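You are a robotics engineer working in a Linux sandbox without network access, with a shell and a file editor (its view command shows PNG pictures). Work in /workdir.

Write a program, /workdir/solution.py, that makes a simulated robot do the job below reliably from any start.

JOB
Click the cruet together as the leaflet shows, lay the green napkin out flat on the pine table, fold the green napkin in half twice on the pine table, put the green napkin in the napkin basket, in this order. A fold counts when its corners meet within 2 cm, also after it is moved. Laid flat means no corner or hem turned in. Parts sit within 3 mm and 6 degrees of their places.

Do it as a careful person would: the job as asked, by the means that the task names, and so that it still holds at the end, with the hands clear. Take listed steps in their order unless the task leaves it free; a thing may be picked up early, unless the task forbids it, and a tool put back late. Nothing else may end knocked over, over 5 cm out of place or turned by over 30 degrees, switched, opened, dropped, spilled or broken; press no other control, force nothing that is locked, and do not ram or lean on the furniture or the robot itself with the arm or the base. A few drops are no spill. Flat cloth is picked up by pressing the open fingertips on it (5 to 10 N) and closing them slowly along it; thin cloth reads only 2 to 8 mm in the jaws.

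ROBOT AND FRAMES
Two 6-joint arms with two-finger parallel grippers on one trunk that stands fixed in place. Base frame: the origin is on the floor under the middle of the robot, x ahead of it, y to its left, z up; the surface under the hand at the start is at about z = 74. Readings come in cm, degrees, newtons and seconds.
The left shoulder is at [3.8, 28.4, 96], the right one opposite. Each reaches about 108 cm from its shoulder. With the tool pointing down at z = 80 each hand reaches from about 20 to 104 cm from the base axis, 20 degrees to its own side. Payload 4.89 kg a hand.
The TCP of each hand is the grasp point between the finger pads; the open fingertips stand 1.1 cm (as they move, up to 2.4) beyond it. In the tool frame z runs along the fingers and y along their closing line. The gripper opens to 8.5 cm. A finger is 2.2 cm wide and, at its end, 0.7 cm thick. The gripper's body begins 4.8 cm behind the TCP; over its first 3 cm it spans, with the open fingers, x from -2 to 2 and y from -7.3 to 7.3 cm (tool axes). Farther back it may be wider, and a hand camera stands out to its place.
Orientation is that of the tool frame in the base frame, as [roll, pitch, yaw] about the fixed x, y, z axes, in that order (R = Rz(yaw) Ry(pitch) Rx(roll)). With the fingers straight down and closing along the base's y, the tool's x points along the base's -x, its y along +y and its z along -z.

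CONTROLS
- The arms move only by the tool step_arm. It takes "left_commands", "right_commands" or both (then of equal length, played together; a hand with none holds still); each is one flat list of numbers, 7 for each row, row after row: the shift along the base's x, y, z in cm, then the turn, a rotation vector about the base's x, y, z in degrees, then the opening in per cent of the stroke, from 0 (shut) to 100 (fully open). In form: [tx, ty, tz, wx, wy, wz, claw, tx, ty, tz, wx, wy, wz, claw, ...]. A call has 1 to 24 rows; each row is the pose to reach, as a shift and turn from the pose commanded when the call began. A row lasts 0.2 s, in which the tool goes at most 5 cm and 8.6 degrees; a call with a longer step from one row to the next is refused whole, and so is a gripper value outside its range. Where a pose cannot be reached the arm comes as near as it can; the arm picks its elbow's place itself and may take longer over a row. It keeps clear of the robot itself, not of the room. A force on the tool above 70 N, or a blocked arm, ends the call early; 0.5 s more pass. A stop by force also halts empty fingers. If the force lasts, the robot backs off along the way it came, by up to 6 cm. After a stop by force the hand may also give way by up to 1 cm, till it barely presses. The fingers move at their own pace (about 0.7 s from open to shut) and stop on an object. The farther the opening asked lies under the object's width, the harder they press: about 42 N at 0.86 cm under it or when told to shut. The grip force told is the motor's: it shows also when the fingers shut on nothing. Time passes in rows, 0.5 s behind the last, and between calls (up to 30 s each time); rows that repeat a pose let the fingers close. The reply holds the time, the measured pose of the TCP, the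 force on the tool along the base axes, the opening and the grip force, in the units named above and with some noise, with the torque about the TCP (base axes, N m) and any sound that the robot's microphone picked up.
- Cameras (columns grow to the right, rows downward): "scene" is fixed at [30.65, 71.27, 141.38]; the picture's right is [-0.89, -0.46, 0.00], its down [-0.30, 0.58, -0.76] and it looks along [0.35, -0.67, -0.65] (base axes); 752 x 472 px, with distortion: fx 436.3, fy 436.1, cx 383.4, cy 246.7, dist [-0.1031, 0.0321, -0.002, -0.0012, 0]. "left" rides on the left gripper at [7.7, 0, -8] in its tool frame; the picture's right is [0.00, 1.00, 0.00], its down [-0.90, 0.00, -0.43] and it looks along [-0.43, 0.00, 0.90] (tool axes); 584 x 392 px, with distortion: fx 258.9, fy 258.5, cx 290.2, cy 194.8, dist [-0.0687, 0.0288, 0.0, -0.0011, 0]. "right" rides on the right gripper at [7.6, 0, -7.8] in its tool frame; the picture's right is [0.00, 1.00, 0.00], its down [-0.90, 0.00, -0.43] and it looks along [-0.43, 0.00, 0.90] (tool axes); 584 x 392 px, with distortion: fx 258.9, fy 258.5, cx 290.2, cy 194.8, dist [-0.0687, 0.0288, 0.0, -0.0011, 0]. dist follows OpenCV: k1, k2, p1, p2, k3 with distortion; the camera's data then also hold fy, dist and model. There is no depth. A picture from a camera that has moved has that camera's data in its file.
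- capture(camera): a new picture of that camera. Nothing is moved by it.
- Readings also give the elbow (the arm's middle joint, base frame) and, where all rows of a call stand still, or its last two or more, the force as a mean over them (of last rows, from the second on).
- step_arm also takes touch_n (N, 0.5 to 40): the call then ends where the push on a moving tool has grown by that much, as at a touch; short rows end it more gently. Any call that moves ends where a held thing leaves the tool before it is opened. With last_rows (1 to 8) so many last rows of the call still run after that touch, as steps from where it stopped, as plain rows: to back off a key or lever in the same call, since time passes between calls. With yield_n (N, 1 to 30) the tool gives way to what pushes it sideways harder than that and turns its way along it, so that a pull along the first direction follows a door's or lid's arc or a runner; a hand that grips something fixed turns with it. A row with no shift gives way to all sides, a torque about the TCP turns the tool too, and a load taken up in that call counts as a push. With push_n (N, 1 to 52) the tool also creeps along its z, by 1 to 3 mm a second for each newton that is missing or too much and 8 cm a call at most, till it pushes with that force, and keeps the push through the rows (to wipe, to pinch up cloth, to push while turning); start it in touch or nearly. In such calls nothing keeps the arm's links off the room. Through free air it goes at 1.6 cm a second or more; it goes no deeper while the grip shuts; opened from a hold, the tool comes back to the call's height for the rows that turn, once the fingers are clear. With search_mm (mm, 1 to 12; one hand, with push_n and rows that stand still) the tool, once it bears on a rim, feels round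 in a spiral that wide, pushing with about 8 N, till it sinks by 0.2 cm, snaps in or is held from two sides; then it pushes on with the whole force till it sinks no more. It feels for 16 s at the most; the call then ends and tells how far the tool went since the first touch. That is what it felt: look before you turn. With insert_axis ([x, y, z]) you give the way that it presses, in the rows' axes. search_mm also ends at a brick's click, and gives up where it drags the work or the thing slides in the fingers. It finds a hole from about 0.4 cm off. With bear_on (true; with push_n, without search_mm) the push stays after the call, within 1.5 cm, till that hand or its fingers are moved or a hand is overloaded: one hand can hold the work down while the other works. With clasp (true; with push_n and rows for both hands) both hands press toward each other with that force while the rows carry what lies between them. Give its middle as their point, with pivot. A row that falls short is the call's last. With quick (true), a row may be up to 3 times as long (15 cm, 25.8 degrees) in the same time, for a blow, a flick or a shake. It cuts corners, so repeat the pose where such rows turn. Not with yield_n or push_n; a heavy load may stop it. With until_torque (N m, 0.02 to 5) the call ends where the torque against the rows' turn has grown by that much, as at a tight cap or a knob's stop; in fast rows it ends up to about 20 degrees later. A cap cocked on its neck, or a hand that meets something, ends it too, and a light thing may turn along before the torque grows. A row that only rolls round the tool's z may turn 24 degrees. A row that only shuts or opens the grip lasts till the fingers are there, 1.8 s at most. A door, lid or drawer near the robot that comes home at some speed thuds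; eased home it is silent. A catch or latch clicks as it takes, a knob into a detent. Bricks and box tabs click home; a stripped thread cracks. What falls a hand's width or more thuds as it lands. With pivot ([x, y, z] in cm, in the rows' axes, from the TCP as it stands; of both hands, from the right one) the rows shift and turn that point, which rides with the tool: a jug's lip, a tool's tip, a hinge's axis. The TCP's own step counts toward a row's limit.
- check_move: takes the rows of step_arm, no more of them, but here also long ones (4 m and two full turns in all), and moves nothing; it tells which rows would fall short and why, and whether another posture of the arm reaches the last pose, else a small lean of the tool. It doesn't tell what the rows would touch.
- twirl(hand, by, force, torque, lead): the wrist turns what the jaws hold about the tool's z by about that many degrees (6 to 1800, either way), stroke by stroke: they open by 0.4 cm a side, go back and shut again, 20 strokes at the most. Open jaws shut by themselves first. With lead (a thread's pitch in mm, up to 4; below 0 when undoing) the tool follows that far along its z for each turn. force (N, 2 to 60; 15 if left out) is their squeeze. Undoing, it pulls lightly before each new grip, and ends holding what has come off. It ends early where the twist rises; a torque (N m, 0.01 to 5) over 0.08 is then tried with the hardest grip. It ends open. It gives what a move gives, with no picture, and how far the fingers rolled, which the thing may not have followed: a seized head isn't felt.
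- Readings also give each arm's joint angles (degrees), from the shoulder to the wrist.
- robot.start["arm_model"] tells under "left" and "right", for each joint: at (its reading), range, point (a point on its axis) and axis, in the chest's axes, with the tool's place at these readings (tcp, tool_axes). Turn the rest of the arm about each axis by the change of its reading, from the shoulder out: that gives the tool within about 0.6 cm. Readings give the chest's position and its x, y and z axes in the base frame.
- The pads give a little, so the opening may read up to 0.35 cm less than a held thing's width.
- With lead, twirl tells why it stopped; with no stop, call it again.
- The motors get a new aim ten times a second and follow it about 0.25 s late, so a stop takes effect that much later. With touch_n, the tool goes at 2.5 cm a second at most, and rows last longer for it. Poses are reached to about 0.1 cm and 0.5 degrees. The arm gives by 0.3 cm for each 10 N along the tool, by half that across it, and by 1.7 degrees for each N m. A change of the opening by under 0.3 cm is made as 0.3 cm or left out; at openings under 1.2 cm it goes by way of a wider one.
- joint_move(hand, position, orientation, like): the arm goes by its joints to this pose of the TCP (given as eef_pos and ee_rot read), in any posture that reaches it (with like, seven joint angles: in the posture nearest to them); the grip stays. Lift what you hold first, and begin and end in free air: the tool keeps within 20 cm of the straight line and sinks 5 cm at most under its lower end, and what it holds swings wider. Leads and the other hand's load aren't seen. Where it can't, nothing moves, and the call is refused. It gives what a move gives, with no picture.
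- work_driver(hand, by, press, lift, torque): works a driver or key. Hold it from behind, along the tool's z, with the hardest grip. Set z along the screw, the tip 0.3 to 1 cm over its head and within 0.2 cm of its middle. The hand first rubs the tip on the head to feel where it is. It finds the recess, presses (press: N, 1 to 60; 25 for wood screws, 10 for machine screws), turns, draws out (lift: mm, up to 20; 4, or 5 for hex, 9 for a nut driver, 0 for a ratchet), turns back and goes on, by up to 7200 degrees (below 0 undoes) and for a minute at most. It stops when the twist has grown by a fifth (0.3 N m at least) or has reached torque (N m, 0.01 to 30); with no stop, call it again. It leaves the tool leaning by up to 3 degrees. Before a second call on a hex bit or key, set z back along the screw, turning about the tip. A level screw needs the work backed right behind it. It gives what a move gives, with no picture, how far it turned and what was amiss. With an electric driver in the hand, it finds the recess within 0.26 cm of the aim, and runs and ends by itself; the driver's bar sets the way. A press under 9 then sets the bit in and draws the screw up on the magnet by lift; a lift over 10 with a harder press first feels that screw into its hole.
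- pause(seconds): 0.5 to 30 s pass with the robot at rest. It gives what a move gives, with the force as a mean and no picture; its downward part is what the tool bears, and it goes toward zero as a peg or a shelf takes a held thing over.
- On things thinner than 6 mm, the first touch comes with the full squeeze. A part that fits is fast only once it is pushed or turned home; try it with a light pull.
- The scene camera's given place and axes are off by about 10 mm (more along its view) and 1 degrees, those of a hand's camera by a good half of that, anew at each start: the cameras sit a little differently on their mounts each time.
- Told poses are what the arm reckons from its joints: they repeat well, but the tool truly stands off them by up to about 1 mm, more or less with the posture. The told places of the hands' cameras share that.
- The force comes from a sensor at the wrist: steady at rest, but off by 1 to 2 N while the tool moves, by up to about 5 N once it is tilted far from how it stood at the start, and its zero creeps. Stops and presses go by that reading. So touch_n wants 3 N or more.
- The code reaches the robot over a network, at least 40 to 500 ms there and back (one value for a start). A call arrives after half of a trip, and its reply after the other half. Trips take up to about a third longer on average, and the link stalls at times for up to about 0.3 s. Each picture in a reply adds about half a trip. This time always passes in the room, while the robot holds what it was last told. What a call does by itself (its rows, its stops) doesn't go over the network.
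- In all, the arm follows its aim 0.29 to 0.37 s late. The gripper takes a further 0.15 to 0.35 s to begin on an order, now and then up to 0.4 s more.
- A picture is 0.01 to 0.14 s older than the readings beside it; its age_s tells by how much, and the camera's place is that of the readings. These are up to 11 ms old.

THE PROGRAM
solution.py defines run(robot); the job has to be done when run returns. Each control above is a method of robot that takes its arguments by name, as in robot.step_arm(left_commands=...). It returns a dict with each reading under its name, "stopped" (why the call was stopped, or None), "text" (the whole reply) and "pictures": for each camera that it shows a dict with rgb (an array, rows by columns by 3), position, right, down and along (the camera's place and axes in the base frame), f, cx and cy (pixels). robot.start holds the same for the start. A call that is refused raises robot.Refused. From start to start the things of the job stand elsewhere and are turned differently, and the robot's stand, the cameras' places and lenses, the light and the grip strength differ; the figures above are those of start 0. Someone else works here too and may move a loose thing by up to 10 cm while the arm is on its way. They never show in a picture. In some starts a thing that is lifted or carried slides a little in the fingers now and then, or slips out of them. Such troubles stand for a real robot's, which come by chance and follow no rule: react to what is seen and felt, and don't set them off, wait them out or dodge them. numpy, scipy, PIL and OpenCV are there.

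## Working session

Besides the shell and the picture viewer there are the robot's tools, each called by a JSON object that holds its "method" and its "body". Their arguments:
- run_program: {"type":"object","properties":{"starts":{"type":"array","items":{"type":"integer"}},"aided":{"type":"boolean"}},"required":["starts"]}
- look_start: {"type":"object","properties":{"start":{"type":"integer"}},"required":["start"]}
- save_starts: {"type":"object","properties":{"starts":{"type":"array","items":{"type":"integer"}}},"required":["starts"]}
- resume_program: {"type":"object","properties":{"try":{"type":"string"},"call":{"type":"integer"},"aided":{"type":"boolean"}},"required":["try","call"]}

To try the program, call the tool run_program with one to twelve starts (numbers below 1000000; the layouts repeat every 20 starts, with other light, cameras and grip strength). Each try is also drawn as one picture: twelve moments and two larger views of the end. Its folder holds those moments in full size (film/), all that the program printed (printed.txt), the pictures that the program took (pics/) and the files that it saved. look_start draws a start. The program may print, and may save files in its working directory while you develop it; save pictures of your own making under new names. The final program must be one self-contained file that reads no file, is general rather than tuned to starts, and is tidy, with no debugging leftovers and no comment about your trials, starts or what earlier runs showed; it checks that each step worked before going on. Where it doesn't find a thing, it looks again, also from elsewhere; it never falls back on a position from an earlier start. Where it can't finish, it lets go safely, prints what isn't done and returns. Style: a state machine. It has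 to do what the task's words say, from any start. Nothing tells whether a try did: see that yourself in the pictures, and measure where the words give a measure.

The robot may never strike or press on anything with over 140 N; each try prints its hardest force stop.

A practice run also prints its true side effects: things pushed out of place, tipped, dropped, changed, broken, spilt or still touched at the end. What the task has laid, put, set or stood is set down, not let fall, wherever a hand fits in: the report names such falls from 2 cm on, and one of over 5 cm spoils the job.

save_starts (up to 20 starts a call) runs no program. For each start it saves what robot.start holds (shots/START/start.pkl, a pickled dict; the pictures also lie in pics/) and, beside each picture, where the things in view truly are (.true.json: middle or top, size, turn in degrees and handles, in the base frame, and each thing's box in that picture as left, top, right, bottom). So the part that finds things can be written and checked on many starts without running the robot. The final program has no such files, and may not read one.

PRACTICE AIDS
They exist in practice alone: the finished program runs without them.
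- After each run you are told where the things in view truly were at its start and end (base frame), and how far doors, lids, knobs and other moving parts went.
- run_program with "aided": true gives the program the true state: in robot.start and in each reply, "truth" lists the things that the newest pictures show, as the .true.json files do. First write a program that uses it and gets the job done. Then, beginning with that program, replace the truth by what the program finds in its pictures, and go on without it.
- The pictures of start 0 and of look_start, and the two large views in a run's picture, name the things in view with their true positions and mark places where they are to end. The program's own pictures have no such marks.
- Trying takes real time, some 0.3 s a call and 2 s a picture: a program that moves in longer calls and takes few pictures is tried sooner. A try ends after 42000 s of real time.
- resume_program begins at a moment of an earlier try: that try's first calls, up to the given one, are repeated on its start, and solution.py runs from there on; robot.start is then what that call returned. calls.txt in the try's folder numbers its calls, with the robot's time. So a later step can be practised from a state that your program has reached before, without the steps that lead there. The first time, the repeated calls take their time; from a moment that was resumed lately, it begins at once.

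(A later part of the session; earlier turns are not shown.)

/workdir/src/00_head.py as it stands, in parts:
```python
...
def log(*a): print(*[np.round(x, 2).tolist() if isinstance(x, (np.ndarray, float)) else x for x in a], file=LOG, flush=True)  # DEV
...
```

{"method": "run_program", "body": {"starts": [40,43,44,45,47,48,49,54,55,56,58,59], "aided": true}}

```text
start 40: the program ran to its end; ended at 400 s after 182 calls; force stops 0; side effects: check napkin on the floor; picture: runs/021_start40/film.png
truly, at the start (base frame, cm): cruet stand middle [55.7, -12.3, 75.5], turned -4.0 degrees; cruet salt pot middle [63.7, -38.4, 76.9], turned -92.0 degrees; cruet pepper pot middle [63.9, -31.6, 76.9], turned -92.0 degrees; pick holder middle [71.2, -38.7, 77.1], turned -92.0 degrees; cruet handle middle [71.4, -31.9, 80.4], turned -92.0 degrees; white cruet top middle [56.4, -31.3, 75.1], turned -92.0 degrees; black cruet top middle [56.2, -38.1, 75.1], turned -92.0 degrees; green napkin middle [62.0, 8.2, 75.6], its own corners [[72.2, 11.2, 75.0], [68.3, 0.2, 74.1], [66.8, 0.4, 77.2], [47.0, 13.9, 74.1]], 38% lying open; pine table top [87.5, -20.5, 74.0], turned -90.0 degrees; linen basket top [59.5, 32.0, 74.5], turned -92.0 degrees; napkin basket middle [59.5, 32.0, 76.0], turned -92.0 degrees; cruet tray middle [63.8, -35.0, 75.7], turned -92.0 degrees
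truly, at the end (base frame, cm): cruet stand middle [65.8, -52.9, 75.5], turned -5.0 degrees; cruet salt pot middle [63.7, -38.4, 76.9], turned -92.0 degrees; cruet pepper pot middle [63.9, -31.6, 76.9], turned -92.0 degrees; pick holder middle [71.2, -38.7, 77.1], turned -92.0 degrees; cruet handle middle [71.4, -31.9, 80.4], turned -92.0 degrees; white cruet top middle [56.4, -31.3, 75.1], turned -92.0 degrees; black cruet top middle [56.2, -38.1, 75.1], turned -92.0 degrees; green napkin middle [37.0, 1.7, 0.7], its own corners [[38.0, 13.2, 2.1], [22.2, -2.7, 0.1], [48.2, -13.3, 0.1], [45.8, 2.5, 0.1]], 57% lying open; pine table top [87.5, -20.5, 74.0], turned -90.0 degrees; linen basket top [59.5, 32.0, 74.5], turned -92.0 degrees; napkin basket middle [59.5, 32.0, 76.0], turned -92.0 degrees; cruet tray middle [63.8, -35.0, 75.7], turned -92.0 degrees
Stopped: the napkin is not to be found
Not done: lay the napkin flat; fold it once; fold it again; put it in the basket

start 43: the program ran to its end; ended at 610 s after 297 calls; force stops 0; side effects: none; picture: runs/021_start43/film.png
truly, at the start (base frame, cm): cruet stand middle [53.6, -14.8, 75.5], turned 118.0 degrees; cruet salt pot middle [53.5, -38.4, 76.9], turned -83.0 degrees; cruet pepper pot middle [52.6, -31.6, 76.9], turned -83.0 degrees; pick holder middle [60.9, -37.5, 77.1], turned -83.0 degrees; cruet handle middle [60.1, -30.7, 80.4], turned -83.0 degrees; white cruet top middle [45.2, -32.5, 75.1], turned -83.0 degrees; black cruet top middle [46.0, -39.3, 75.1], turned -83.0 degrees; green napkin middle [52.0, 8.2, 75.6], its own corners [[62.2, 11.2, 75.0], [58.3, 0.2, 74.1], [56.8, 0.4, 77.2], [37.0, 13.9, 74.1]], 38% lying open; pine table top [77.5, -20.5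, 74.0], turned -90.0 degrees; linen basket top [51.7, 32.5, 74.5], turned -90.0 degrees; cruet tray middle [53.1, -35.0, 75.7], turned -83.0 degrees; napkin basket middle [51.7, 32.5, 76.0], turned -90.0 degrees
truly, at the end (base frame, cm): cruet stand middle [55.1, -53.7, 75.5], turned 119.0 degrees; cruet salt pot middle [53.5, -38.4, 76.9], turned -83.0 degrees; cruet pepper pot middle [52.6, -31.6, 76.9], turned -83.0 degrees; pick holder middle [60.9, -37.5, 77.1], turned -83.0 degrees; cruet handle middle [60.1, -30.7, 80.4], turned -83.0 degrees; white cruet top middle [45.2, -32.5, 75.1], turned -83.0 degrees; black cruet top middle [46.0, -39.3, 75.1], turned -83.0 degrees; green napkin middle [64.8, -2.0, 74.8], its own corners [[58.8, -5.6, 74.2], [60.8, -8.5, 74.3], [52.9, 4.0, 74.1], [70.0, 15.1, 74.9]], 44% lying open; pine table top [77.5, -20.5, 74.0], turned -90.0 degrees; linen basket top [51.7, 32.5, 74.5], turned -90.0 degrees; cruet tray middle [53.1, -35.0, 75.7], turned -83.0 degrees; napkin basket middle [51.7, 32.5, 76.0], turned -90.0 degrees
Not done: lay the napkin flat; fold it once; fold it again; put it in the basket

start 44: the program ran to its end; ended at 575 s after 261 calls; force stops 0; side effects: none; picture: runs/021_start44/film.png
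truly, at the start (base frame, cm): cruet stand middle [48.1, -23.1, 75.5], turned 33.0 degrees; cruet salt pot middle [49.0, -47.4, 76.9], turned -89.0 degrees; cruet pepper pot middle [48.9, -40.6, 76.9], turned -89.0 degrees; pick holder middle [56.5, -47.2, 77.1], turned -89.0 degrees; cruet handle middle [56.4, -40.5, 80.4], turned -89.0 degrees; white cruet top middle [41.4, -40.7, 75.1], turned -89.0 degrees; black cruet top middle [41.5, -47.5, 75.1], turned -89.0 degrees; green napkin middle [47.0, -1.8, 75.6], its own corners [[57.2, 1.2, 75.0], [53.3, -9.8, 74.1], [51.8, -9.6, 77.2], [32.0, 3.9, 74.1]], 38% lying open; pine table top [72.5, -30.5, 74.0], turned -90.0 degrees; linen basket top [46.7, 22.5, 74.5], turned -90.0 degrees; cruet tray middle [49.0, -44.0, 75.7], turned -89.0 degrees; napkin basket middle [46.7, 22.5, 76.0], turned -90.0 degrees
truly, at the end (base frame, cm): cruet stand middle [50.9, -61.7, 75.5], turned 33.0 degrees; cruet salt pot middle [49.0, -47.4, 76.9], turned -89.0 degrees; cruet pepper pot middle [48.9, -40.6, 76.9], turned -89.0 degrees; pick holder middle [56.5, -47.2, 77.1], turned -89.0 degrees; cruet handle middle [56.4, -40.5, 80.4], turned -89.0 degrees; white cruet top middle [41.4, -40.7, 75.1], turned -89.0 degrees; black cruet top middle [41.5, -47.5, 75.1], turned -89.0 degrees; green napkin middle [66.4, -8.7, 74.6], its own corners [[49.7, -7.1, 74.6], [65.2, 6.3, 74.1], [63.8, -2.8, 74.1], [69.0, -28.5, 74.1]], 59% lying open; pine table top [72.5, -30.5, 74.0], turned -90.0 degrees; linen basket top [46.7, 22.5, 74.5], turned -90.0 degrees; cruet tray middle [49.0, -44.0, 75.7], turned -89.0 degrees; napkin basket middle [46.7, 22.5, 76.0], turned -90.0 degrees
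Not done: lay the napkin flat; fold it once; fold it again; put it in the basket

start 45: the program ran to its end; ended at 579 s after 268 calls; force stops 0; side effects: none; picture: runs/021_start45/film.png
truly, at the start (base frame, cm): cruet stand middle [51.5, -12.9, 75.5], turned 92.0 degrees; cruet salt pot middle [51.7, -37.5, 76.9], turned -83.0 degrees; cruet pepper pot middle [50.8, -30.8, 76.9], turned -83.0 degrees; pick holder middle [59.1, -36.5, 77.1], turned -83.0 degrees; cruet handle middle [58.3, -29.8, 80.4], turned -83.0 degrees; white cruet top middle [43.4, -31.7, 75.1], turned -83.0 degrees; black cruet top middle [44.3, -38.5, 75.1], turned -83.0 degrees; green napkin middle [52.0, 8.2, 75.6], its own corners [[62.2, 11.2, 75.0], [58.3, 0.2, 74.1], [56.8, 0.4, 77.2], [37.0, 13.9, 74.1]], 38% lying open; pine table top [77.5, -20.5, 74.0], turned -90.0 degrees; linen basket top [51.0, 31.4, 74.5], turned -88.0 degrees; cruet tray middle [51.3, -34.1, 75.7], turned -83.0 degrees; napkin basket middle [51.0, 31.4, 76.0], turned -88.0 degrees
truly, at the end (base frame, cm): cruet stand middle [53.1, -53.0, 75.5], turned 92.0 degrees; cruet salt pot middle [51.7, -37.5, 76.9], turned -83.0 degrees; cruet pepper pot middle [50.8, -30.8, 76.9], turned -83.0 degrees; pick holder middle [59.1, -36.5, 77.1], turned -83.0 degrees; cruet handle middle [58.3, -29.8, 80.4], turned -83.0 degrees; white cruet top middle [43.4, -31.7, 75.1], turned -83.0 degrees; black cruet top middle [44.3, -38.5, 75.1], turned -83.0 degrees; green napkin middle [70.5, -0.1, 74.5], its own corners [[69.7, 13.6, 74.1], [55.0, -1.5, 74.2], [70.3, -18.7, 74.4], [67.5, 2.4, 74.1]], 56% lying open; pine table top [77.5, -20.5, 74.0], turned -90.0 degrees; linen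 basket top [51.0, 31.4, 74.5], turned -88.0 degrees; cruet tray middle [51.3, -34.1, 75.7], turned -83.0 degrees; napkin basket middle [51.0, 31.4, 76.0], turned -88.0 degrees
Not done: lay the napkin flat; fold it once; fold it again; put it in the basket

start 47: the program ran to its end; ended at 582 s after 254 calls; force stops 0; side effects: none; picture: runs/021_start47/film.png
truly, at the start (base frame, cm): cruet stand middle [52.7, -24.6, 75.5], turned 107.0 degrees; cruet salt pot middle [48.5, -47.9, 76.9], turned -90.0 degrees; cruet pepper pot middle [48.5, -41.1, 76.9], turned -90.0 degrees; pick holder middle [56.0, -47.9, 77.1], turned -90.0 degrees; cruet handle middle [56.0, -41.1, 80.4], turned -90.0 degrees; white cruet top middle [41.0, -41.1, 75.1], turned -90.0 degrees; black cruet top middle [41.0, -47.9, 75.1], turned -90.0 degrees; green napkin middle [47.0, -1.8, 75.6], its own corners [[57.2, 1.2, 75.0], [53.3, -9.8, 74.1], [51.8, -9.6, 77.2], [32.0, 3.9, 74.1]], 38% lying open; pine table top [72.5, -30.5, 74.0], turned -90.0 degrees; linen basket top [45.7, 21.5, 74.5], turned -93.0 degrees; cruet tray middle [48.5, -44.5, 75.7], turned -90.0 degrees; napkin basket middle [45.7, 21.5, 76.0], turned -93.0 degrees
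truly, at the end (base frame, cm): cruet stand middle [50.6, -61.9, 75.5], turned 108.0 degrees; cruet salt pot middle [48.5, -47.9, 76.9], turned -90.0 degrees; cruet pepper pot middle [48.5, -41.1, 76.9], turned -90.0 degrees; pick holder middle [56.0, -47.9, 77.1], turned -90.0 degrees; cruet handle middle [56.0, -41.1, 80.4], turned -90.0 degrees; white cruet top middle [41.0, -41.1, 75.1], turned -90.0 degrees; black cruet top middle [41.0, -47.9, 75.1], turned -90.0 degrees; green napkin middle [56.0, -11.5, 75.2], its own corners [[41.5, -9.1, 74.6], [55.8, -10.4, 74.1], [58.4, -10.3, 75.5], [50.0, -11.1, 76.7]], 28% lying open; pine table top [72.5, -30.5, 74.0], turned -90.0 degrees; linen basket top [45.7, 21.5, 74.5], turned -93.0 degrees; cruet tray middle [48.5, -44.5, 75.7], turned -90.0 degrees; napkin basket middle [45.7, 21.5, 76.0], turned -93.0 degrees
Not done: lay the napkin flat; fold it once; fold it again; put it in the basket

start 48: the program ran to its end; ended at 578 s after 260 calls; force stops 0; side effects: none; picture: runs/021_start48/film.png
truly, at the start (base frame, cm): cruet stand middle [68.4, -31.5, 75.5], turned -114.0 degrees; cruet salt pot middle [66.8, -52.0, 76.9], turned -88.0 degrees; cruet pepper pot middle [66.6, -45.2, 76.9], turned -88.0 degrees; pick holder middle [74.3, -51.7, 77.1], turned -88.0 degrees; cruet handle middle [74.1, -44.9, 80.4], turned -88.0 degrees; white cruet top middle [59.1, -45.4, 75.1], turned -88.0 degrees; black cruet top middle [59.3, -52.2, 75.1], turned -88.0 degrees; green napkin middle [67.0, -6.8, 75.6], its own corners [[77.2, -3.8, 75.0], [73.3, -14.8, 74.1], [71.8, -14.6, 77.2], [52.0, -1.1, 74.1]], 38% lying open; pine table top [92.5, -35.5, 74.0], turned -90.0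 degrees; linen basket top [66.7, 17.5, 74.5], turned -90.0 degrees; cruet tray middle [66.7, -48.6, 75.7], turned -88.0 degrees; napkin basket middle [66.7, 17.5, 76.0], turned -90.0 degrees
truly, at the end (base frame, cm): cruet stand middle [68.7, -66.3, 75.5], turned -131.0 degrees; cruet salt pot middle [66.8, -52.0, 76.9], turned -88.0 degrees; cruet pepper pot middle [66.6, -45.2, 76.9], turned -88.0 degrees; pick holder middle [74.3, -51.7, 77.1], turned -88.0 degrees; cruet handle middle [74.1, -44.9, 80.4], turned -88.0 degrees; white cruet top middle [59.1, -45.4, 75.1], turned -88.0 degrees; black cruet top middle [59.3, -52.2, 75.1], turned -88.0 degrees; green napkin middle [81.5, -14.8, 74.9], its own corners [[84.3, -27.8, 74.1], [87.6, -4.2, 74.1], [66.3, -8.3, 74.1], [79.0, -16.5, 74.0]], 40% lying open; pine table top [92.5, -35.5, 74.0], turned -90.0 degrees; linen basket top [66.7, 17.5, 74.5], turned -90.0 degrees; cruet tray middle [66.7, -48.6, 75.7], turned -88.0 degrees
Not done: lay the napkin flat; fold it once; fold it again; put it in the basket

start 49: the program ran to its end; ended at 579 s after 276 calls; force stops 0; side effects: none; picture: runs/021_start49/film.png
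truly, at the start (base frame, cm): cruet stand middle [55.4, -27.5, 75.5], turned -48.0 degrees; cruet salt pot middle [54.4, -53.7, 76.9], turned -82.0 degrees; cruet pepper pot middle [53.4, -47.0, 76.9], turned -82.0 degrees; pick holder middle [61.9, -52.7, 77.1], turned -82.0 degrees; cruet handle middle [60.9, -45.9, 80.4], turned -82.0 degrees; white cruet top middle [46.0, -48.1, 75.1], turned -82.0 degrees; black cruet top middle [47.0, -54.8, 75.1], turned -82.0 degrees; green napkin middle [52.0, -6.8, 75.6], its own corners [[62.2, -3.8, 75.0], [58.3, -14.8, 74.1], [56.8, -14.6, 77.2], [37.0, -1.1, 74.1]], 38% lying open; pine table top [77.5, -35.5, 74.0], turned -90.0 degrees; linen basket top [49.2, 16.3, 74.5], turned -90.0 degrees; napkin basket middle [49.2, 16.3, 76.0], turned -90.0 degrees; cruet tray middle [53.9, -50.4, 75.7], turned -82.0 degrees
truly, at the end (base frame, cm): cruet stand middle [55.9, -69.2, 75.5], turned -49.0 degrees; cruet salt pot middle [54.4, -53.7, 76.9], turned -82.0 degrees; cruet pepper pot middle [53.4, -47.0, 76.9], turned -82.0 degrees; pick holder middle [61.9, -52.7, 77.1], turned -82.0 degrees; cruet handle middle [60.9, -45.9, 80.4], turned -82.0 degrees; white cruet top middle [46.0, -48.1, 75.1], turned -82.0 degrees; black cruet top middle [47.0, -54.8, 75.1], turned -82.0 degrees; green napkin middle [74.5, -15.3, 74.8], its own corners [[64.9, -6.3, 74.1], [70.8, -1.6, 74.1], [70.1, -29.4, 75.5], [74.9, -31.1, 75.3]], 38% lying open; pine table top [77.5, -35.5, 74.0], turned -90.0 degrees; linen basket top [49.2, 16.3, 74.5], turned -90.0 degrees; cruet tray middle [53.9, -50.4, 75.7], turned -82.0 degrees
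Not done: lay the napkin flat; fold it once; fold it again; put it in the basket

start 54: the program ran to its end; ended at 581 s after 272 calls; force stops 0; side effects: none; picture: runs/021_start54/film.png
truly, at the start (base frame, cm): cruet stand middle [53.1, -11.8, 75.5], turned -20.0 degrees; cruet salt pot middle [51.0, -38.3, 76.9], turned -93.0 degrees; cruet pepper pot middle [51.3, -31.5, 76.9], turned -93.0 degrees; pick holder middle [58.5, -38.7, 77.1], turned -93.0 degrees; cruet handle middle [58.8, -31.9, 80.4], turned -93.0 degrees; white cruet top middle [43.8, -31.1, 75.1], turned -93.0 degrees; black cruet top middle [43.5, -37.9, 75.1], turned -93.0 degrees; green napkin middle [52.0, 8.2, 75.6], its own corners [[62.2, 11.2, 75.0], [58.3, 0.2, 74.1], [56.8, 0.4, 77.2], [37.0, 13.9, 74.1]], 38% lying open; pine table top [77.5, -20.5, 74.0], turned -90.0 degrees; linen basket top [50.9, 30.6, 74.5], turned -90.0 degrees; cruet tray middle [51.1, -34.9, 75.7], turned -93.0 degrees; napkin basket middle [50.9, 30.6, 76.0], turned -90.0 degrees
truly, at the end (base frame, cm): cruet stand middle [53.0, -53.1, 75.5], turned -19.0 degrees; cruet salt pot middle [51.0, -38.3, 76.9], turned -93.0 degrees; cruet pepper pot middle [51.3, -31.5, 76.9], turned -93.0 degrees; pick holder middle [58.5, -38.7, 77.1], turned -93.0 degrees; cruet handle middle [58.8, -31.9, 80.4], turned -93.0 degrees; white cruet top middle [43.8, -31.1, 75.1], turned -93.0 degrees; black cruet top middle [43.5, -37.9, 75.1], turned -93.0 degrees; green napkin middle [63.7, -1.8, 74.2], its own corners [[49.5, 12.4, 74.3], [69.3, 9.4, 74.1], [70.9, -16.4, 74.1], [51.3, -16.7, 74.7]], 82% lying open; pine table top [77.5, -20.5, 74.0], turned -90.0 degrees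; linen basket top [50.9, 30.6, 74.5], turned -90.0 degrees; cruet tray middle [51.1, -34.9, 75.7], turned -93.0 degrees; napkin basket middle [50.9, 30.6, 76.0], turned -90.0 degrees
Not done: lay the napkin flat; fold it once; fold it again; put it in the basket

start 55: the program ran to its end; ended at 598 s after 284 calls; force stops 0; side effects: none; picture: runs/021_start55/film.png
truly, at the start (base frame, cm): cruet stand middle [56.0, -17.4, 75.5], turned -65.0 degrees; cruet salt pot middle [54.5, -44.2, 76.9], turned -85.0 degrees; cruet pepper pot middle [54.0, -37.4, 76.9], turned -85.0 degrees; pick holder middle [62.0, -43.6, 77.1], turned -85.0 degrees; cruet handle middle [61.4, -36.8, 80.4], turned -85.0 degrees; white cruet top middle [46.5, -38.0, 75.1], turned -85.0 degrees; black cruet top middle [47.0, -44.8, 75.1], turned -85.0 degrees; green napkin middle [52.0, 3.2, 75.6], its own corners [[62.2, 6.2, 75.0], [58.3, -4.8, 74.1], [56.8, -4.6, 77.2], [37.0, 8.9, 74.1]], 38% lying open; pine table top [77.5, -25.5, 74.0], turned -90.0 degrees; linen basket top [50.2, 27.1, 74.5], turned -88.0 degrees; cruet tray middle [54.2, -40.8, 75.7], turned -85.0 degrees; napkin basket middle [50.2, 27.1, 76.0], turned -88.0 degrees
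truly, at the end (base frame, cm): cruet stand middle [56.1, -59.0, 75.5], turned -65.0 degrees; cruet salt pot middle [54.5, -44.2, 76.9], turned -85.0 degrees; cruet pepper pot middle [54.0, -37.4, 76.9], turned -85.0 degrees; pick holder middle [62.0, -43.6, 77.1], turned -85.0 degrees; cruet handle middle [61.4, -36.8, 80.4], turned -85.0 degrees; white cruet top middle [46.5, -38.0, 75.1], turned -85.0 degrees; black cruet top middle [47.0, -44.8, 75.1], turned -85.0 degrees; green napkin middle [61.4, -5.8, 75.1], its own corners [[66.4, -2.5, 74.1], [55.5, 0.6, 74.7], [46.5, -10.1, 74.1], [52.1, -4.8, 74.0]], 30% lying open; pine table top [77.5, -25.5, 74.0], turned -90.0 degrees; linen basket top [50.2, 27.1, 74.5], turned -88.0 degrees; cruet tray middle [54.2, -40.8, 75.7], turned -85.0 degrees; napkin basket middle [50.2, 27.1, 76.0], turned -88.0 degrees
Not done: lay the napkin flat; fold it once; fold it again; put it in the basket

start 56: the program ran to its end; ended at 612 s after 293 calls; force stops 0; side effects: none; picture: runs/021_start56/film.png
truly, at the start (base frame, cm): cruet stand middle [72.5, -22.0, 75.5], turned 60.0 degrees; cruet salt pot middle [67.0, -48.2, 76.9], turned -81.0 degrees; cruet pepper pot middle [66.0, -41.5, 76.9], turned -81.0 degrees; pick holder middle [74.4, -47.1, 77.1], turned -81.0 degrees; cruet handle middle [73.4, -40.4, 80.4], turned -81.0 degrees; white cruet top middle [58.6, -42.6, 75.1], turned -81.0 degrees; black cruet top middle [59.6, -49.3, 75.1], turned -81.0 degrees; green napkin middle [67.0, -1.8, 75.6], its own corners [[77.2, 1.2, 75.0], [73.3, -9.8, 74.1], [71.8, -9.6, 77.2], [52.0, 3.9, 74.1]], 38% lying open; pine table top [92.5, -30.5, 74.0], turned -90.0 degrees;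 linen basket top [65.5, 18.7, 74.5], turned -87.0 degrees; cruet tray middle [66.5, -44.9, 75.7], turned -81.0 degrees; napkin basket middle [65.5, 18.7, 76.0], turned -87.0 degrees
truly, at the end (base frame, cm): cruet stand middle [68.5, -63.9, 75.5], turned 60.0 degrees; cruet salt pot middle [67.0, -48.2, 76.9], turned -81.0 degrees; cruet pepper pot middle [66.0, -41.5, 76.9], turned -81.0 degrees; pick holder middle [74.4, -47.1, 77.1], turned -81.0 degrees; cruet handle middle [73.4, -40.4, 80.4], turned -81.0 degrees; white cruet top middle [58.6, -42.6, 75.1], turned -81.0 degrees; black cruet top middle [59.6, -49.3, 75.1], turned -81.0 degrees; green napkin middle [80.9, -17.3, 74.8], its own corners [[72.4, -25.6, 74.1], [79.8, -22.8, 75.4], [79.0, -5.6, 74.2], [69.3, -8.6, 74.1]], 45% lying open; pine table top [92.5, -30.5, 74.0], turned -90.0 degrees; linen basket top [65.5, 18.7, 74.5], turned -87.0 degrees; cruet tray middle [66.5, -44.9, 75.7], turned -81.0 degrees
Not done: lay the napkin flat; fold it once; fold it again; put it in the basket

start 58: the program ran to its end; ended at 599 s after 232 calls; force stops 0; side effects: none; picture: runs/021_start58/film.png
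truly, at the start (base frame, cm): cruet stand middle [60.8, -11.3, 75.5], turned 7.0 degrees; cruet salt pot middle [57.0, -32.6, 76.9], turned -91.0 degrees; cruet pepper pot middle [57.2, -25.8, 76.9], turned -91.0 degrees; pick holder middle [64.5, -32.8, 77.1], turned -91.0 degrees; cruet handle middle [64.7, -26.0, 80.4], turned -91.0 degrees; white cruet top middle [49.7, -25.6, 75.1], turned -91.0 degrees; black cruet top middle [49.5, -32.4, 75.1], turned -91.0 degrees; green napkin middle [57.3, 13.2, 75.7], its own corners [[67.3, 16.2, 74.8], [63.3, 5.2, 74.1], [62.0, 6.5, 77.1], [44.3, 13.8, 75.2]], 33% lying open; pine table top [82.5, -15.5, 74.0], turned -90.0 degrees; linen basket top [56.3, 31.3, 74.5], turned -90.0 degrees; napkin basket middle [56.3, 31.3, 76.0], turned -90.0 degrees; cruet tray middle [57.1, -29.2, 75.7], turned -91.0 degrees
truly, at the end (base frame, cm): cruet stand middle [59.2, -46.9, 75.5], turned 7.0 degrees; cruet salt pot middle [57.0, -32.6, 76.9], turned -91.0 degrees; cruet pepper pot middle [57.2, -25.8, 76.9], turned -91.0 degrees; pick holder middle [64.5, -32.8, 77.1], turned -91.0 degrees; cruet handle middle [64.7, -26.0, 80.4], turned -91.0 degrees; white cruet top middle [49.7, -25.6, 75.1], turned -91.0 degrees; black cruet top middle [49.5, -32.4, 75.1], turned -91.0 degrees; green napkin middle [67.8, 1.0, 74.8], its own corners [[66.3, -2.7, 74.7], [56.6, 0.9, 74.1], [55.2, -0.8, 74.1], [64.7, 2.3, 74.4]], 28% lying open; pine table top [82.5, -15.5, 74.0], turned -90.0 degrees; linen basket top [56.3, 31.3, 74.5], turned -90.0 degrees; napkin basket middle [56.3, 31.3, 76.0], turned -90.0 degrees; cruet tray middle [57.1, -29.2, 75.7], turned -91.0 degrees
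Not done: lay the napkin flat; fold it once; fold it again; put it in the basket

start 59: the program ran to its end; ended at 624 s after 303 calls; force stops 0; side effects: none; picture: runs/021_start59/film.png
truly, at the start (base frame, cm): cruet stand middle [70.8, -18.6, 75.5], turned 46.0 degrees; cruet salt pot middle [68.5, -42.9, 76.9], turned -90.0 degrees; cruet pepper pot middle [68.5, -36.1, 76.9], turned -90.0 degrees; pick holder middle [76.0, -42.9, 77.1], turned -90.0 degrees; cruet handle middle [76.0, -36.1, 80.4], turned -90.0 degrees; white cruet top middle [61.0, -36.1, 75.1], turned -90.0 degrees; black cruet top middle [61.0, -42.9, 75.1], turned -90.0 degrees; green napkin middle [67.0, 3.2, 75.6], its own corners [[77.2, 6.2, 75.0], [73.3, -4.8, 74.1], [71.8, -4.6, 77.2], [52.0, 8.9, 74.1]], 38% lying open; pine table top [92.5, -25.5, 74.0], turned -90.0 degrees; linen basket top [66.7, 27.5, 74.5], turned -90.0 degrees; napkin basket middle [66.7, 27.5, 76.0], turned -90.0 degrees; cruet tray middle [68.5, -39.5, 75.7], turned -90.0 degrees
truly, at the end (base frame, cm): cruet stand middle [70.6, -57.1, 75.5], turned 47.0 degrees; cruet salt pot middle [68.5, -42.9, 76.9], turned -90.0 degrees; cruet pepper pot middle [68.5, -36.1, 76.9], turned -90.0 degrees; pick holder middle [76.0, -42.9, 77.1], turned -90.0 degrees; cruet handle middle [76.0, -36.1, 80.4], turned -90.0 degrees; white cruet top middle [61.0, -36.1, 75.1], turned -90.0 degrees; black cruet top middle [61.0, -42.9, 75.1], turned -90.0 degrees; green napkin middle [80.7, -2.8, 74.9], its own corners [[72.4, -7.0, 74.2], [80.3, -0.1, 74.3], [67.8, -4.0, 74.5], [80.3, -11.2, 74.1]], 36% lying open; pine table top [92.5, -25.5, 74.0], turned -90.0 degrees; linen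 basket top [66.7, 27.5, 74.5], turned -90.0 degrees; cruet tray middle [68.5, -39.5, 75.7], turned -90.0 degrees; napkin basket middle [66.7, 27.5, 76.0], turned -90.0 degrees
Not done: lay the napkin flat; fold it once; fold it again; put it in the basket
```

```bash
cd /workdir && cat > tools/ev2.py <<'E'
import sys,glob,re
# one line per state: open share etc.
for d in sorted(glob.glob(f'/workdir/runs/{sys.argv[1]}_start*'),key=lambda d:int(d.split('start')[1])):
    out=[]; on=False
    for l in open(d+'/log.txt'):
        if 'begin_napkin' in l: on=True
        if not on: continue
        if l.startswith('STATE') and l.split()[1] not in('check_flat','begin_napkin'): out.append('|'+l.split()[1].replace('lay_out','L').replace('fold_','f'))
        elif l.startswith('PINCH'): out.append('p'+'/'.join(re.findall(r': ([\d.-]+)',l)))
        elif l.startswith('STRETCH'): out.append('s%d'%float(l.split()[1]))
        elif l.startswith('TRAIL'): out.append(l.strip())
        elif l.startswith('NAP seen'):
            op=float(l.split('open')[1].split()[0]); dd=eval(l.split(' d ')[1].split(' lane')[0].replace('np.float64',''))
            out.append(f'={op}'+(f'({dd[1]})' if dd[1]<5 and dd[2]>20 else f'[{dd[-1]}]' if dd[-1]<9 else ''))
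        elif 'Error' in l or 'CLOSE' in l or 'fell short' in l or 'blocked' in l or 'force' in l and l[0]=='#' and 'stopped' in l: out.append('!'+l.strip()[:4]+l.strip()[-45:])
        elif l.startswith('#'): t=l.split()[1]
    print(d.split('start')[1],t,' '.join(out))
E
python3 tools/ev2.py 021
```

```text
40 t=399.7 =0.38 |L p0.2/0.2 !#69 the force on the tool changed by as much as w s12 =0.22 |L p0.4/0.12 !#88 the force on the tool changed by as much as w s15 =0.34 |L |shake_out p0.0 p0.2 TRAIL ['right'] =0.35 |L p0.2/0.0 p0.2 !#134: the force on the tool changed by as much as s16 =0.28 |L p0.2/0.2 !#153the force on the tool changed by as much as w s13 =0.26 |L |shake_out p0.72 TRAIL ['right']
43 t=610.5 =0.38 |L p0.63/0.18 p0.18 !#75 the force on the tool changed by as much as w s12 =0.2 |L p0.0/1.15 p0.0 p0.0 =0.22 |L |shake_out p0.22 TRAIL ['left'] =0.36 |L p0.22/0.18 !#134the force on the tool changed by as much as w s14 =0.39 |L p0.18/0.18 !#153the force on the tool changed by as much as w s18 =0.54 |L p0.18/0.18 !#172the force on the tool changed by as much as w s18 =0.78 |L p0.18/0.18 !#191the force on the tool changed by as much as w s18 =0.81 |L p0.18/0.18 !#210the force on the tool changed by as much as w s18 =0.79 |L p0.18/0.18 !#229the force on the tool changed by as much as w s18 =0.48 |L |shake_out p0.15 TRAIL ['right'] =0.31 |L p0.18/0.22 !#263: the force on the tool changed by as much as s22 =0.49 |L p0.18/0.0 p0.78 p0.67 =0.44
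44 t=574.8 =0.38 |L |shake_out p0.2 TRAIL ['right'] =0.28 |L p0.2/0.24 !#84 the force on the tool changed by as much as w s13 =0.57 |L p0.2/0.2 !#103the force on the tool changed by as much as w s20 =0.7 |L p0.2/0.2 !#122the force on the tool changed by as much as w s14 =0.48 |L |shake_out p0.2 TRAIL ['right'] =0.22 |L p0.32/0.2 p0.32 !#162: the force on the tool changed by as much as s16 =0.4 |L p0.0/0.2 p0.32 p0.16 !#193the force on the tool changed by as much as w s16 =0.4 |L |shake_out p0.2 TRAIL ['right'] =0.38 |L p0.2/0.36 p0.2 !#233: the force on the tool changed by as much as s14 =0.36 |L p0.2/0.24 s26 =0.59
45 t=578.7 =0.38 |L p0.64/0.68 p0.2/0.24 !#75 the force on the tool changed by as much as w s12 =0.2 |L p0.32/0.24 !#94 the force on the tool changed by as much as w s16 =0.34 |L |shake_out p0.56 p0.32 TRAIL ['right'] =0.29 |L p0.2/0.2 !#134: the force on the tool changed by as much as s23 =0.63 |L p0.2/0.2 !#153: the force on the tool changed by as much as s18 =0.8 |L p0.2/0.2 !#172the force on the tool changed by as much as w s18 =0.33 |L |shake_out p0.2 TRAIL ['right'] =0.33 |L p0.2/0.2 !#206: the force on the tool changed by as much as s20 =0.37 |L p0.2/0.2 !#225the force on the tool changed by as much as w s18 =0.31 |L |shake_out p0.24 TRAIL ['right'] =0.36 |L p0.16/0.2 s26 =0.56
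47 t=581.9 =0.38 |L p0.19/0.19 !#69 the force on the tool changed by as much as w s12 =0.28 |L p0.19/0.19 !#88 the force on the tool changed by as much as w s16 =0.32 |L |shake_out p0.48 p0.56 p0.64 =0.28 |L p0.19/0.19 !#133the force on the tool changed by as much as w s16 =0.68 |L p0.19/0.19 !#152the force on the tool changed by as much as w s18 =0.48 |L |shake_out p0.19 TRAIL ['right'] =0.25 |L p0.16/0.24 !#186: the force on the tool changed by as much as s13 =0.35 |L p0.16/0.19 !#205: the force on the tool changed by as much as s20 =0.54 |L p0.0/0.19 p0.67 p0.61 =0.51 |L |shake_out p0.19 TRAIL ['right'] =0.28
48 t=577.5 =0.38 |L p0.2/0.2 !#85 the force on the tool changed by as much as w s13 =0.27 |L p0.47/0.2 p0.35 !#110: the force on the tool changed by as much as s13 =0.45 |L p0.2/0.2 !#129: the force on the tool changed by as much as s23 =0.49 |L p0.2/0.12 !#148: the force on the tool changed by as much as s22 =0.66 |L p0.2/0.2 !#167the force on the tool changed by as much as w s14 =0.7 |L p0.2/0.23 !#186the force on the tool changed by as much as w s14 =0.54 |L |shake_out p0.2 TRAIL ['right'] =0.34 |L p0.66/0.31 p0.31 !#226: the force on the tool changed by as much as s13 =0.24 |L p0.31/0.39 p0.23 !#251: the force on the tool changed by as much as s16 =0.4
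49 t=579.2 =0.38 |L p0.2/0.2 !#69 the force on the tool changed by as much as w s12 =0.28 |L p0.24/0.0 p0.15 !#94 : the force on the tool changed by as much as s16 =0.57 |L p0.15/0.2 !#113: the force on the tool changed by as much as s21 =0.83 |L p0.2/0.2 !#132: the force on the tool changed by as much as s18 =0.71 |L p0.2/0.24 !#151the force on the tool changed by as much as w s14 =0.71 |L p0.2/0.2 !#170the force on the tool changed by as much as w s14 =0.64 |L |shake_out p0.15 TRAIL ['right'] =0.27 |L p0.24/0.15 !#204: the force on the tool changed by as much as s22 =0.44 |L p0.2/0.2 !#223: the force on the tool changed by as much as s18 =0.82 |L p0.2/0.2 !#242the force on the tool changed by as much as w s18 =0.79 |L p0.2/0.0 p0.2 !#267: the force on the tool changed by as much as s19 =0.38
54 t=581.0 =0.38 |L p0.21/0.21 !#69 the force on the tool changed by as much as w s12 =0.22 |L p0.32/0.63 p0.0 p0.67 !#100: the force on the tool changed by as much as s13 TRAIL ['right'] =0.28 |L |shake_out p0.27 TRAIL ['right'] =0.26 |L !#126.85] F[0.7, 0.4, -0.2] w4.51 g0.1  fell short !#12933] F[1.3, -0.6, -0.3] w8.53 g0.0  fell short =0.26 |L |shake_out p0.0 p0.21 TRAIL ['right'] =0.34 |L p0.21/0.23 !#162the force on the tool changed by as much as w s15 =0.64 |L p0.21/0.21 !#181: the force on the tool changed by as much as s18 =0.8 |L p0.21/0.21 !#200the force on the tool changed by as much as w s18 =0.83 |L p0.21/0.21 !#219the force on the tool changed by as much as w s18 =0.82 |L p0.0/0.21 p0.21 !#244the force on the tool changed by as much as w s18 =0.8 |L p0.21/0.21 !#263the force on the tool changed by as much as w s18 =0.82
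55 t=597.5 =0.38 |L p0.2/0.15 !#68 the force on the tool changed by as much as w s13 =0.25 |L p0.2/0.2 !#87 : the force on the tool changed by as much as s18 =0.79 |L p0.2/0.2 !#106the force on the tool changed by as much as w s18 =0.47 |L |shake_out p0.15 TRAIL ['right'] =0.41 |L p0.15/0.28 !#140: the force on the tool changed by as much as s13 =0.24 |L p0.2/0.24 !#159: the force on the tool changed by as much as s17 =0.63 |L p0.76/0.24 p0.08/0.2 !#184the force on the tool changed by as much as w s16 =0.78 |L p0.15/0.2 !#203: the force on the tool changed by as much as s18 =0.82 |L p0.2/0.2 !#222the force on the tool changed by as much as w s18 =0.83 |L p0.2/0.2 !#241the force on the tool changed by as much as w s18 =0.8 |L p0.2/0.2 !#260: the force on the tool changed by as much as s18 =0.34 |L |shake_out p0.2 TRAIL ['left'] =0.3
56 t=612.1 =0.38 |L p0.2/0.2 !#69 the force on the tool changed by as much as w s12 =0.28 |L p0.2/0.16 !#88 the force on the tool changed by as much as w s13 =0.64 |L p0.2/0.2 !#107: the force on the tool changed by as much as s18 =0.8 |L p0.2/0.2 !#126the force on the tool changed by as much as w s18 =0.28(2.7) |L |shake_out p0.2 p0.2 TRAIL ['right'] =0.44 |L p0.16/0.23 !#166: the force on the tool changed by as much as s20 =0.71 |L p0.2/0.2 !#185: the force on the tool changed by as much as s16 =0.42 |L |shake_out p0.23 TRAIL ['right'] =0.35 |L p0.2/0.2 !#219the force on the tool changed by as much as w s13 =0.49 |L p0.2/0.29 !#238: the force on the tool changed by as much as s18 =0.39 |L |shake_out p0.23 TRAIL ['right'] =0.3 |L p0.2/0.36 p0.72 p0.36 !#284the force on the tool changed by as much as w s13 =0.45
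58 t=599.2 =0.33 |L p0.17/0.17 !#69 the force on the tool changed by as much as w s13 =0.17 |L p0.21/0.32 !#88 the force on the tool changed by as much as w s11 !TOO ray([39.        , -6.24228532, 78.88341667])] TRAIL ['left', 'right'] !#91 77.4] F[0.9, -7.9, 1.0] w3.0 g0.0  fell short !TOO ([ 59.51135186, -12.5473997 , 105.36883271])] !#95 .25] F[0.5, 0.1, -0.2] w8.53 g0.1  fell short =0.42 |L p0.32/0.17 p0.21 !#113: the force on the tool changed by as much as s13 =0.31 |L |shake_out p0.21 TRAIL ['left'] =0.27 |L p0.21/0.23 !#147: the force on the tool changed by as much as s13 =0.48 |L p0.44/0.17 p1.36 !#172: the force on the tool changed by as much as s20 =0.57 |L p0.21/0.21 !#191: the force on the tool changed by as much as s18 =0.76 |L p0.21/0.08 TRAIL ['left'] =0.38 |L |shake_out p0.17 TRAIL ['left'] =0.28
59 t=624.3 =0.38 |L p0.43/0.19 p0.32 p0.24 !#81 : the force on the tool changed by as much as s12 =0.25 |L p0.16/0.24 s26 =0.56 |L p0.19/0.16 !#119: the force on the tool changed by as much as s23 =0.31 |L |shake_out p0.19 TRAIL ['right'] =0.58 |L p0.19/0.19 !#153: the force on the tool changed by as much as s18 =0.7 |L p0.19/0.19 !#172the force on the tool changed by as much as w s18 =0.75 |L p0.19/0.19 !#191the force on the tool changed by as much as w s18 =0.77 |L p0.19/0.19 !#210the force on the tool changed by as much as w s18 =0.76 |L p0.19/0.19 !#229the force on the tool changed by as much as w s18 =0.78 |L p0.19/0.19 !#248the force on the tool changed by as much as w s18 =0.59 |L |shake_out p0.19 TRAIL ['right'] =0.31 |L p0.24/0.49 p0.49 p0.27 !#294: the force on the tool changed by as much as s13 =0.36
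```

```bash
cd /workdir && ls src tools && wc -l src/* && ls runs | tail -30
```

```text
src:
00_head.py
10_rig.py
20_view.py
30_scene.py
40_cruet.py
50_cloth_vision.py
60_cloth.py
70_napkin.py
90_main.py
dev_base.py
old_60_cloth.txt
x0.py
x1.py
x10.py
x11.py
x12.py
x13.py
x14.py
x15.py
x16.py
x2.py
x3.py
x4.py
x5.py
x6.py
x7.py
x8.py
x9.py
xb.py
xl.py
xr.py

tools:
build.py
cam.py
clothset.py
crop.py
dev.py
ev.sh
ev2.py
mock.py
mont.py
prep.py
t10.py
t3.py
t4.py
t5.py
t6.py
t7.py
t8.py
t9.py
t_cal.py
t_cal2.py
top.py
tv.py
zoom.py
    59 src/00_head.py
   224 src/10_rig.py
   161 src/20_view.py
   202 src/30_scene.py
   231 src/40_cruet.py
   151 src/50_cloth_vision.py
   143 src/60_cloth.py
   212 src/70_napkin.py
   201 src/90_main.py
   121 src/dev_base.py
   110 src/old_60_cloth.txt
    35 src/x0.py
    28 src/x1.py
    79 src/x10.py
   113 src/x11.py
    15 src/x12.py
    27 src/x13.py
    26 src/x14.py
    16 src/x15.py
     5 src/x16.py
    33 src/x2.py
    60 src/x3.py
    23 src/x4.py
    25 src/x5.py
    25 src/x6.py
    59 src/x7.py
    20 src/x8.py
    44 src/x9.py
    25 src/xb.py
    13 src/xl.py
    18 src/xr.py
  2504 total
015_start3
015_start4
015_start5
015_start8
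015_start9
016_start0
016_start14
016_start15
016_start3
016_start4
016_start5
016_start8
016_start9
017_start3
018_start3
019_start3
020_start3
020_start5
021_start40
021_start43
021_start44
021_start45
021_start47
021_start48
021_start49
021_start54
021_start55
021_start56
021_start58
021_start59
```

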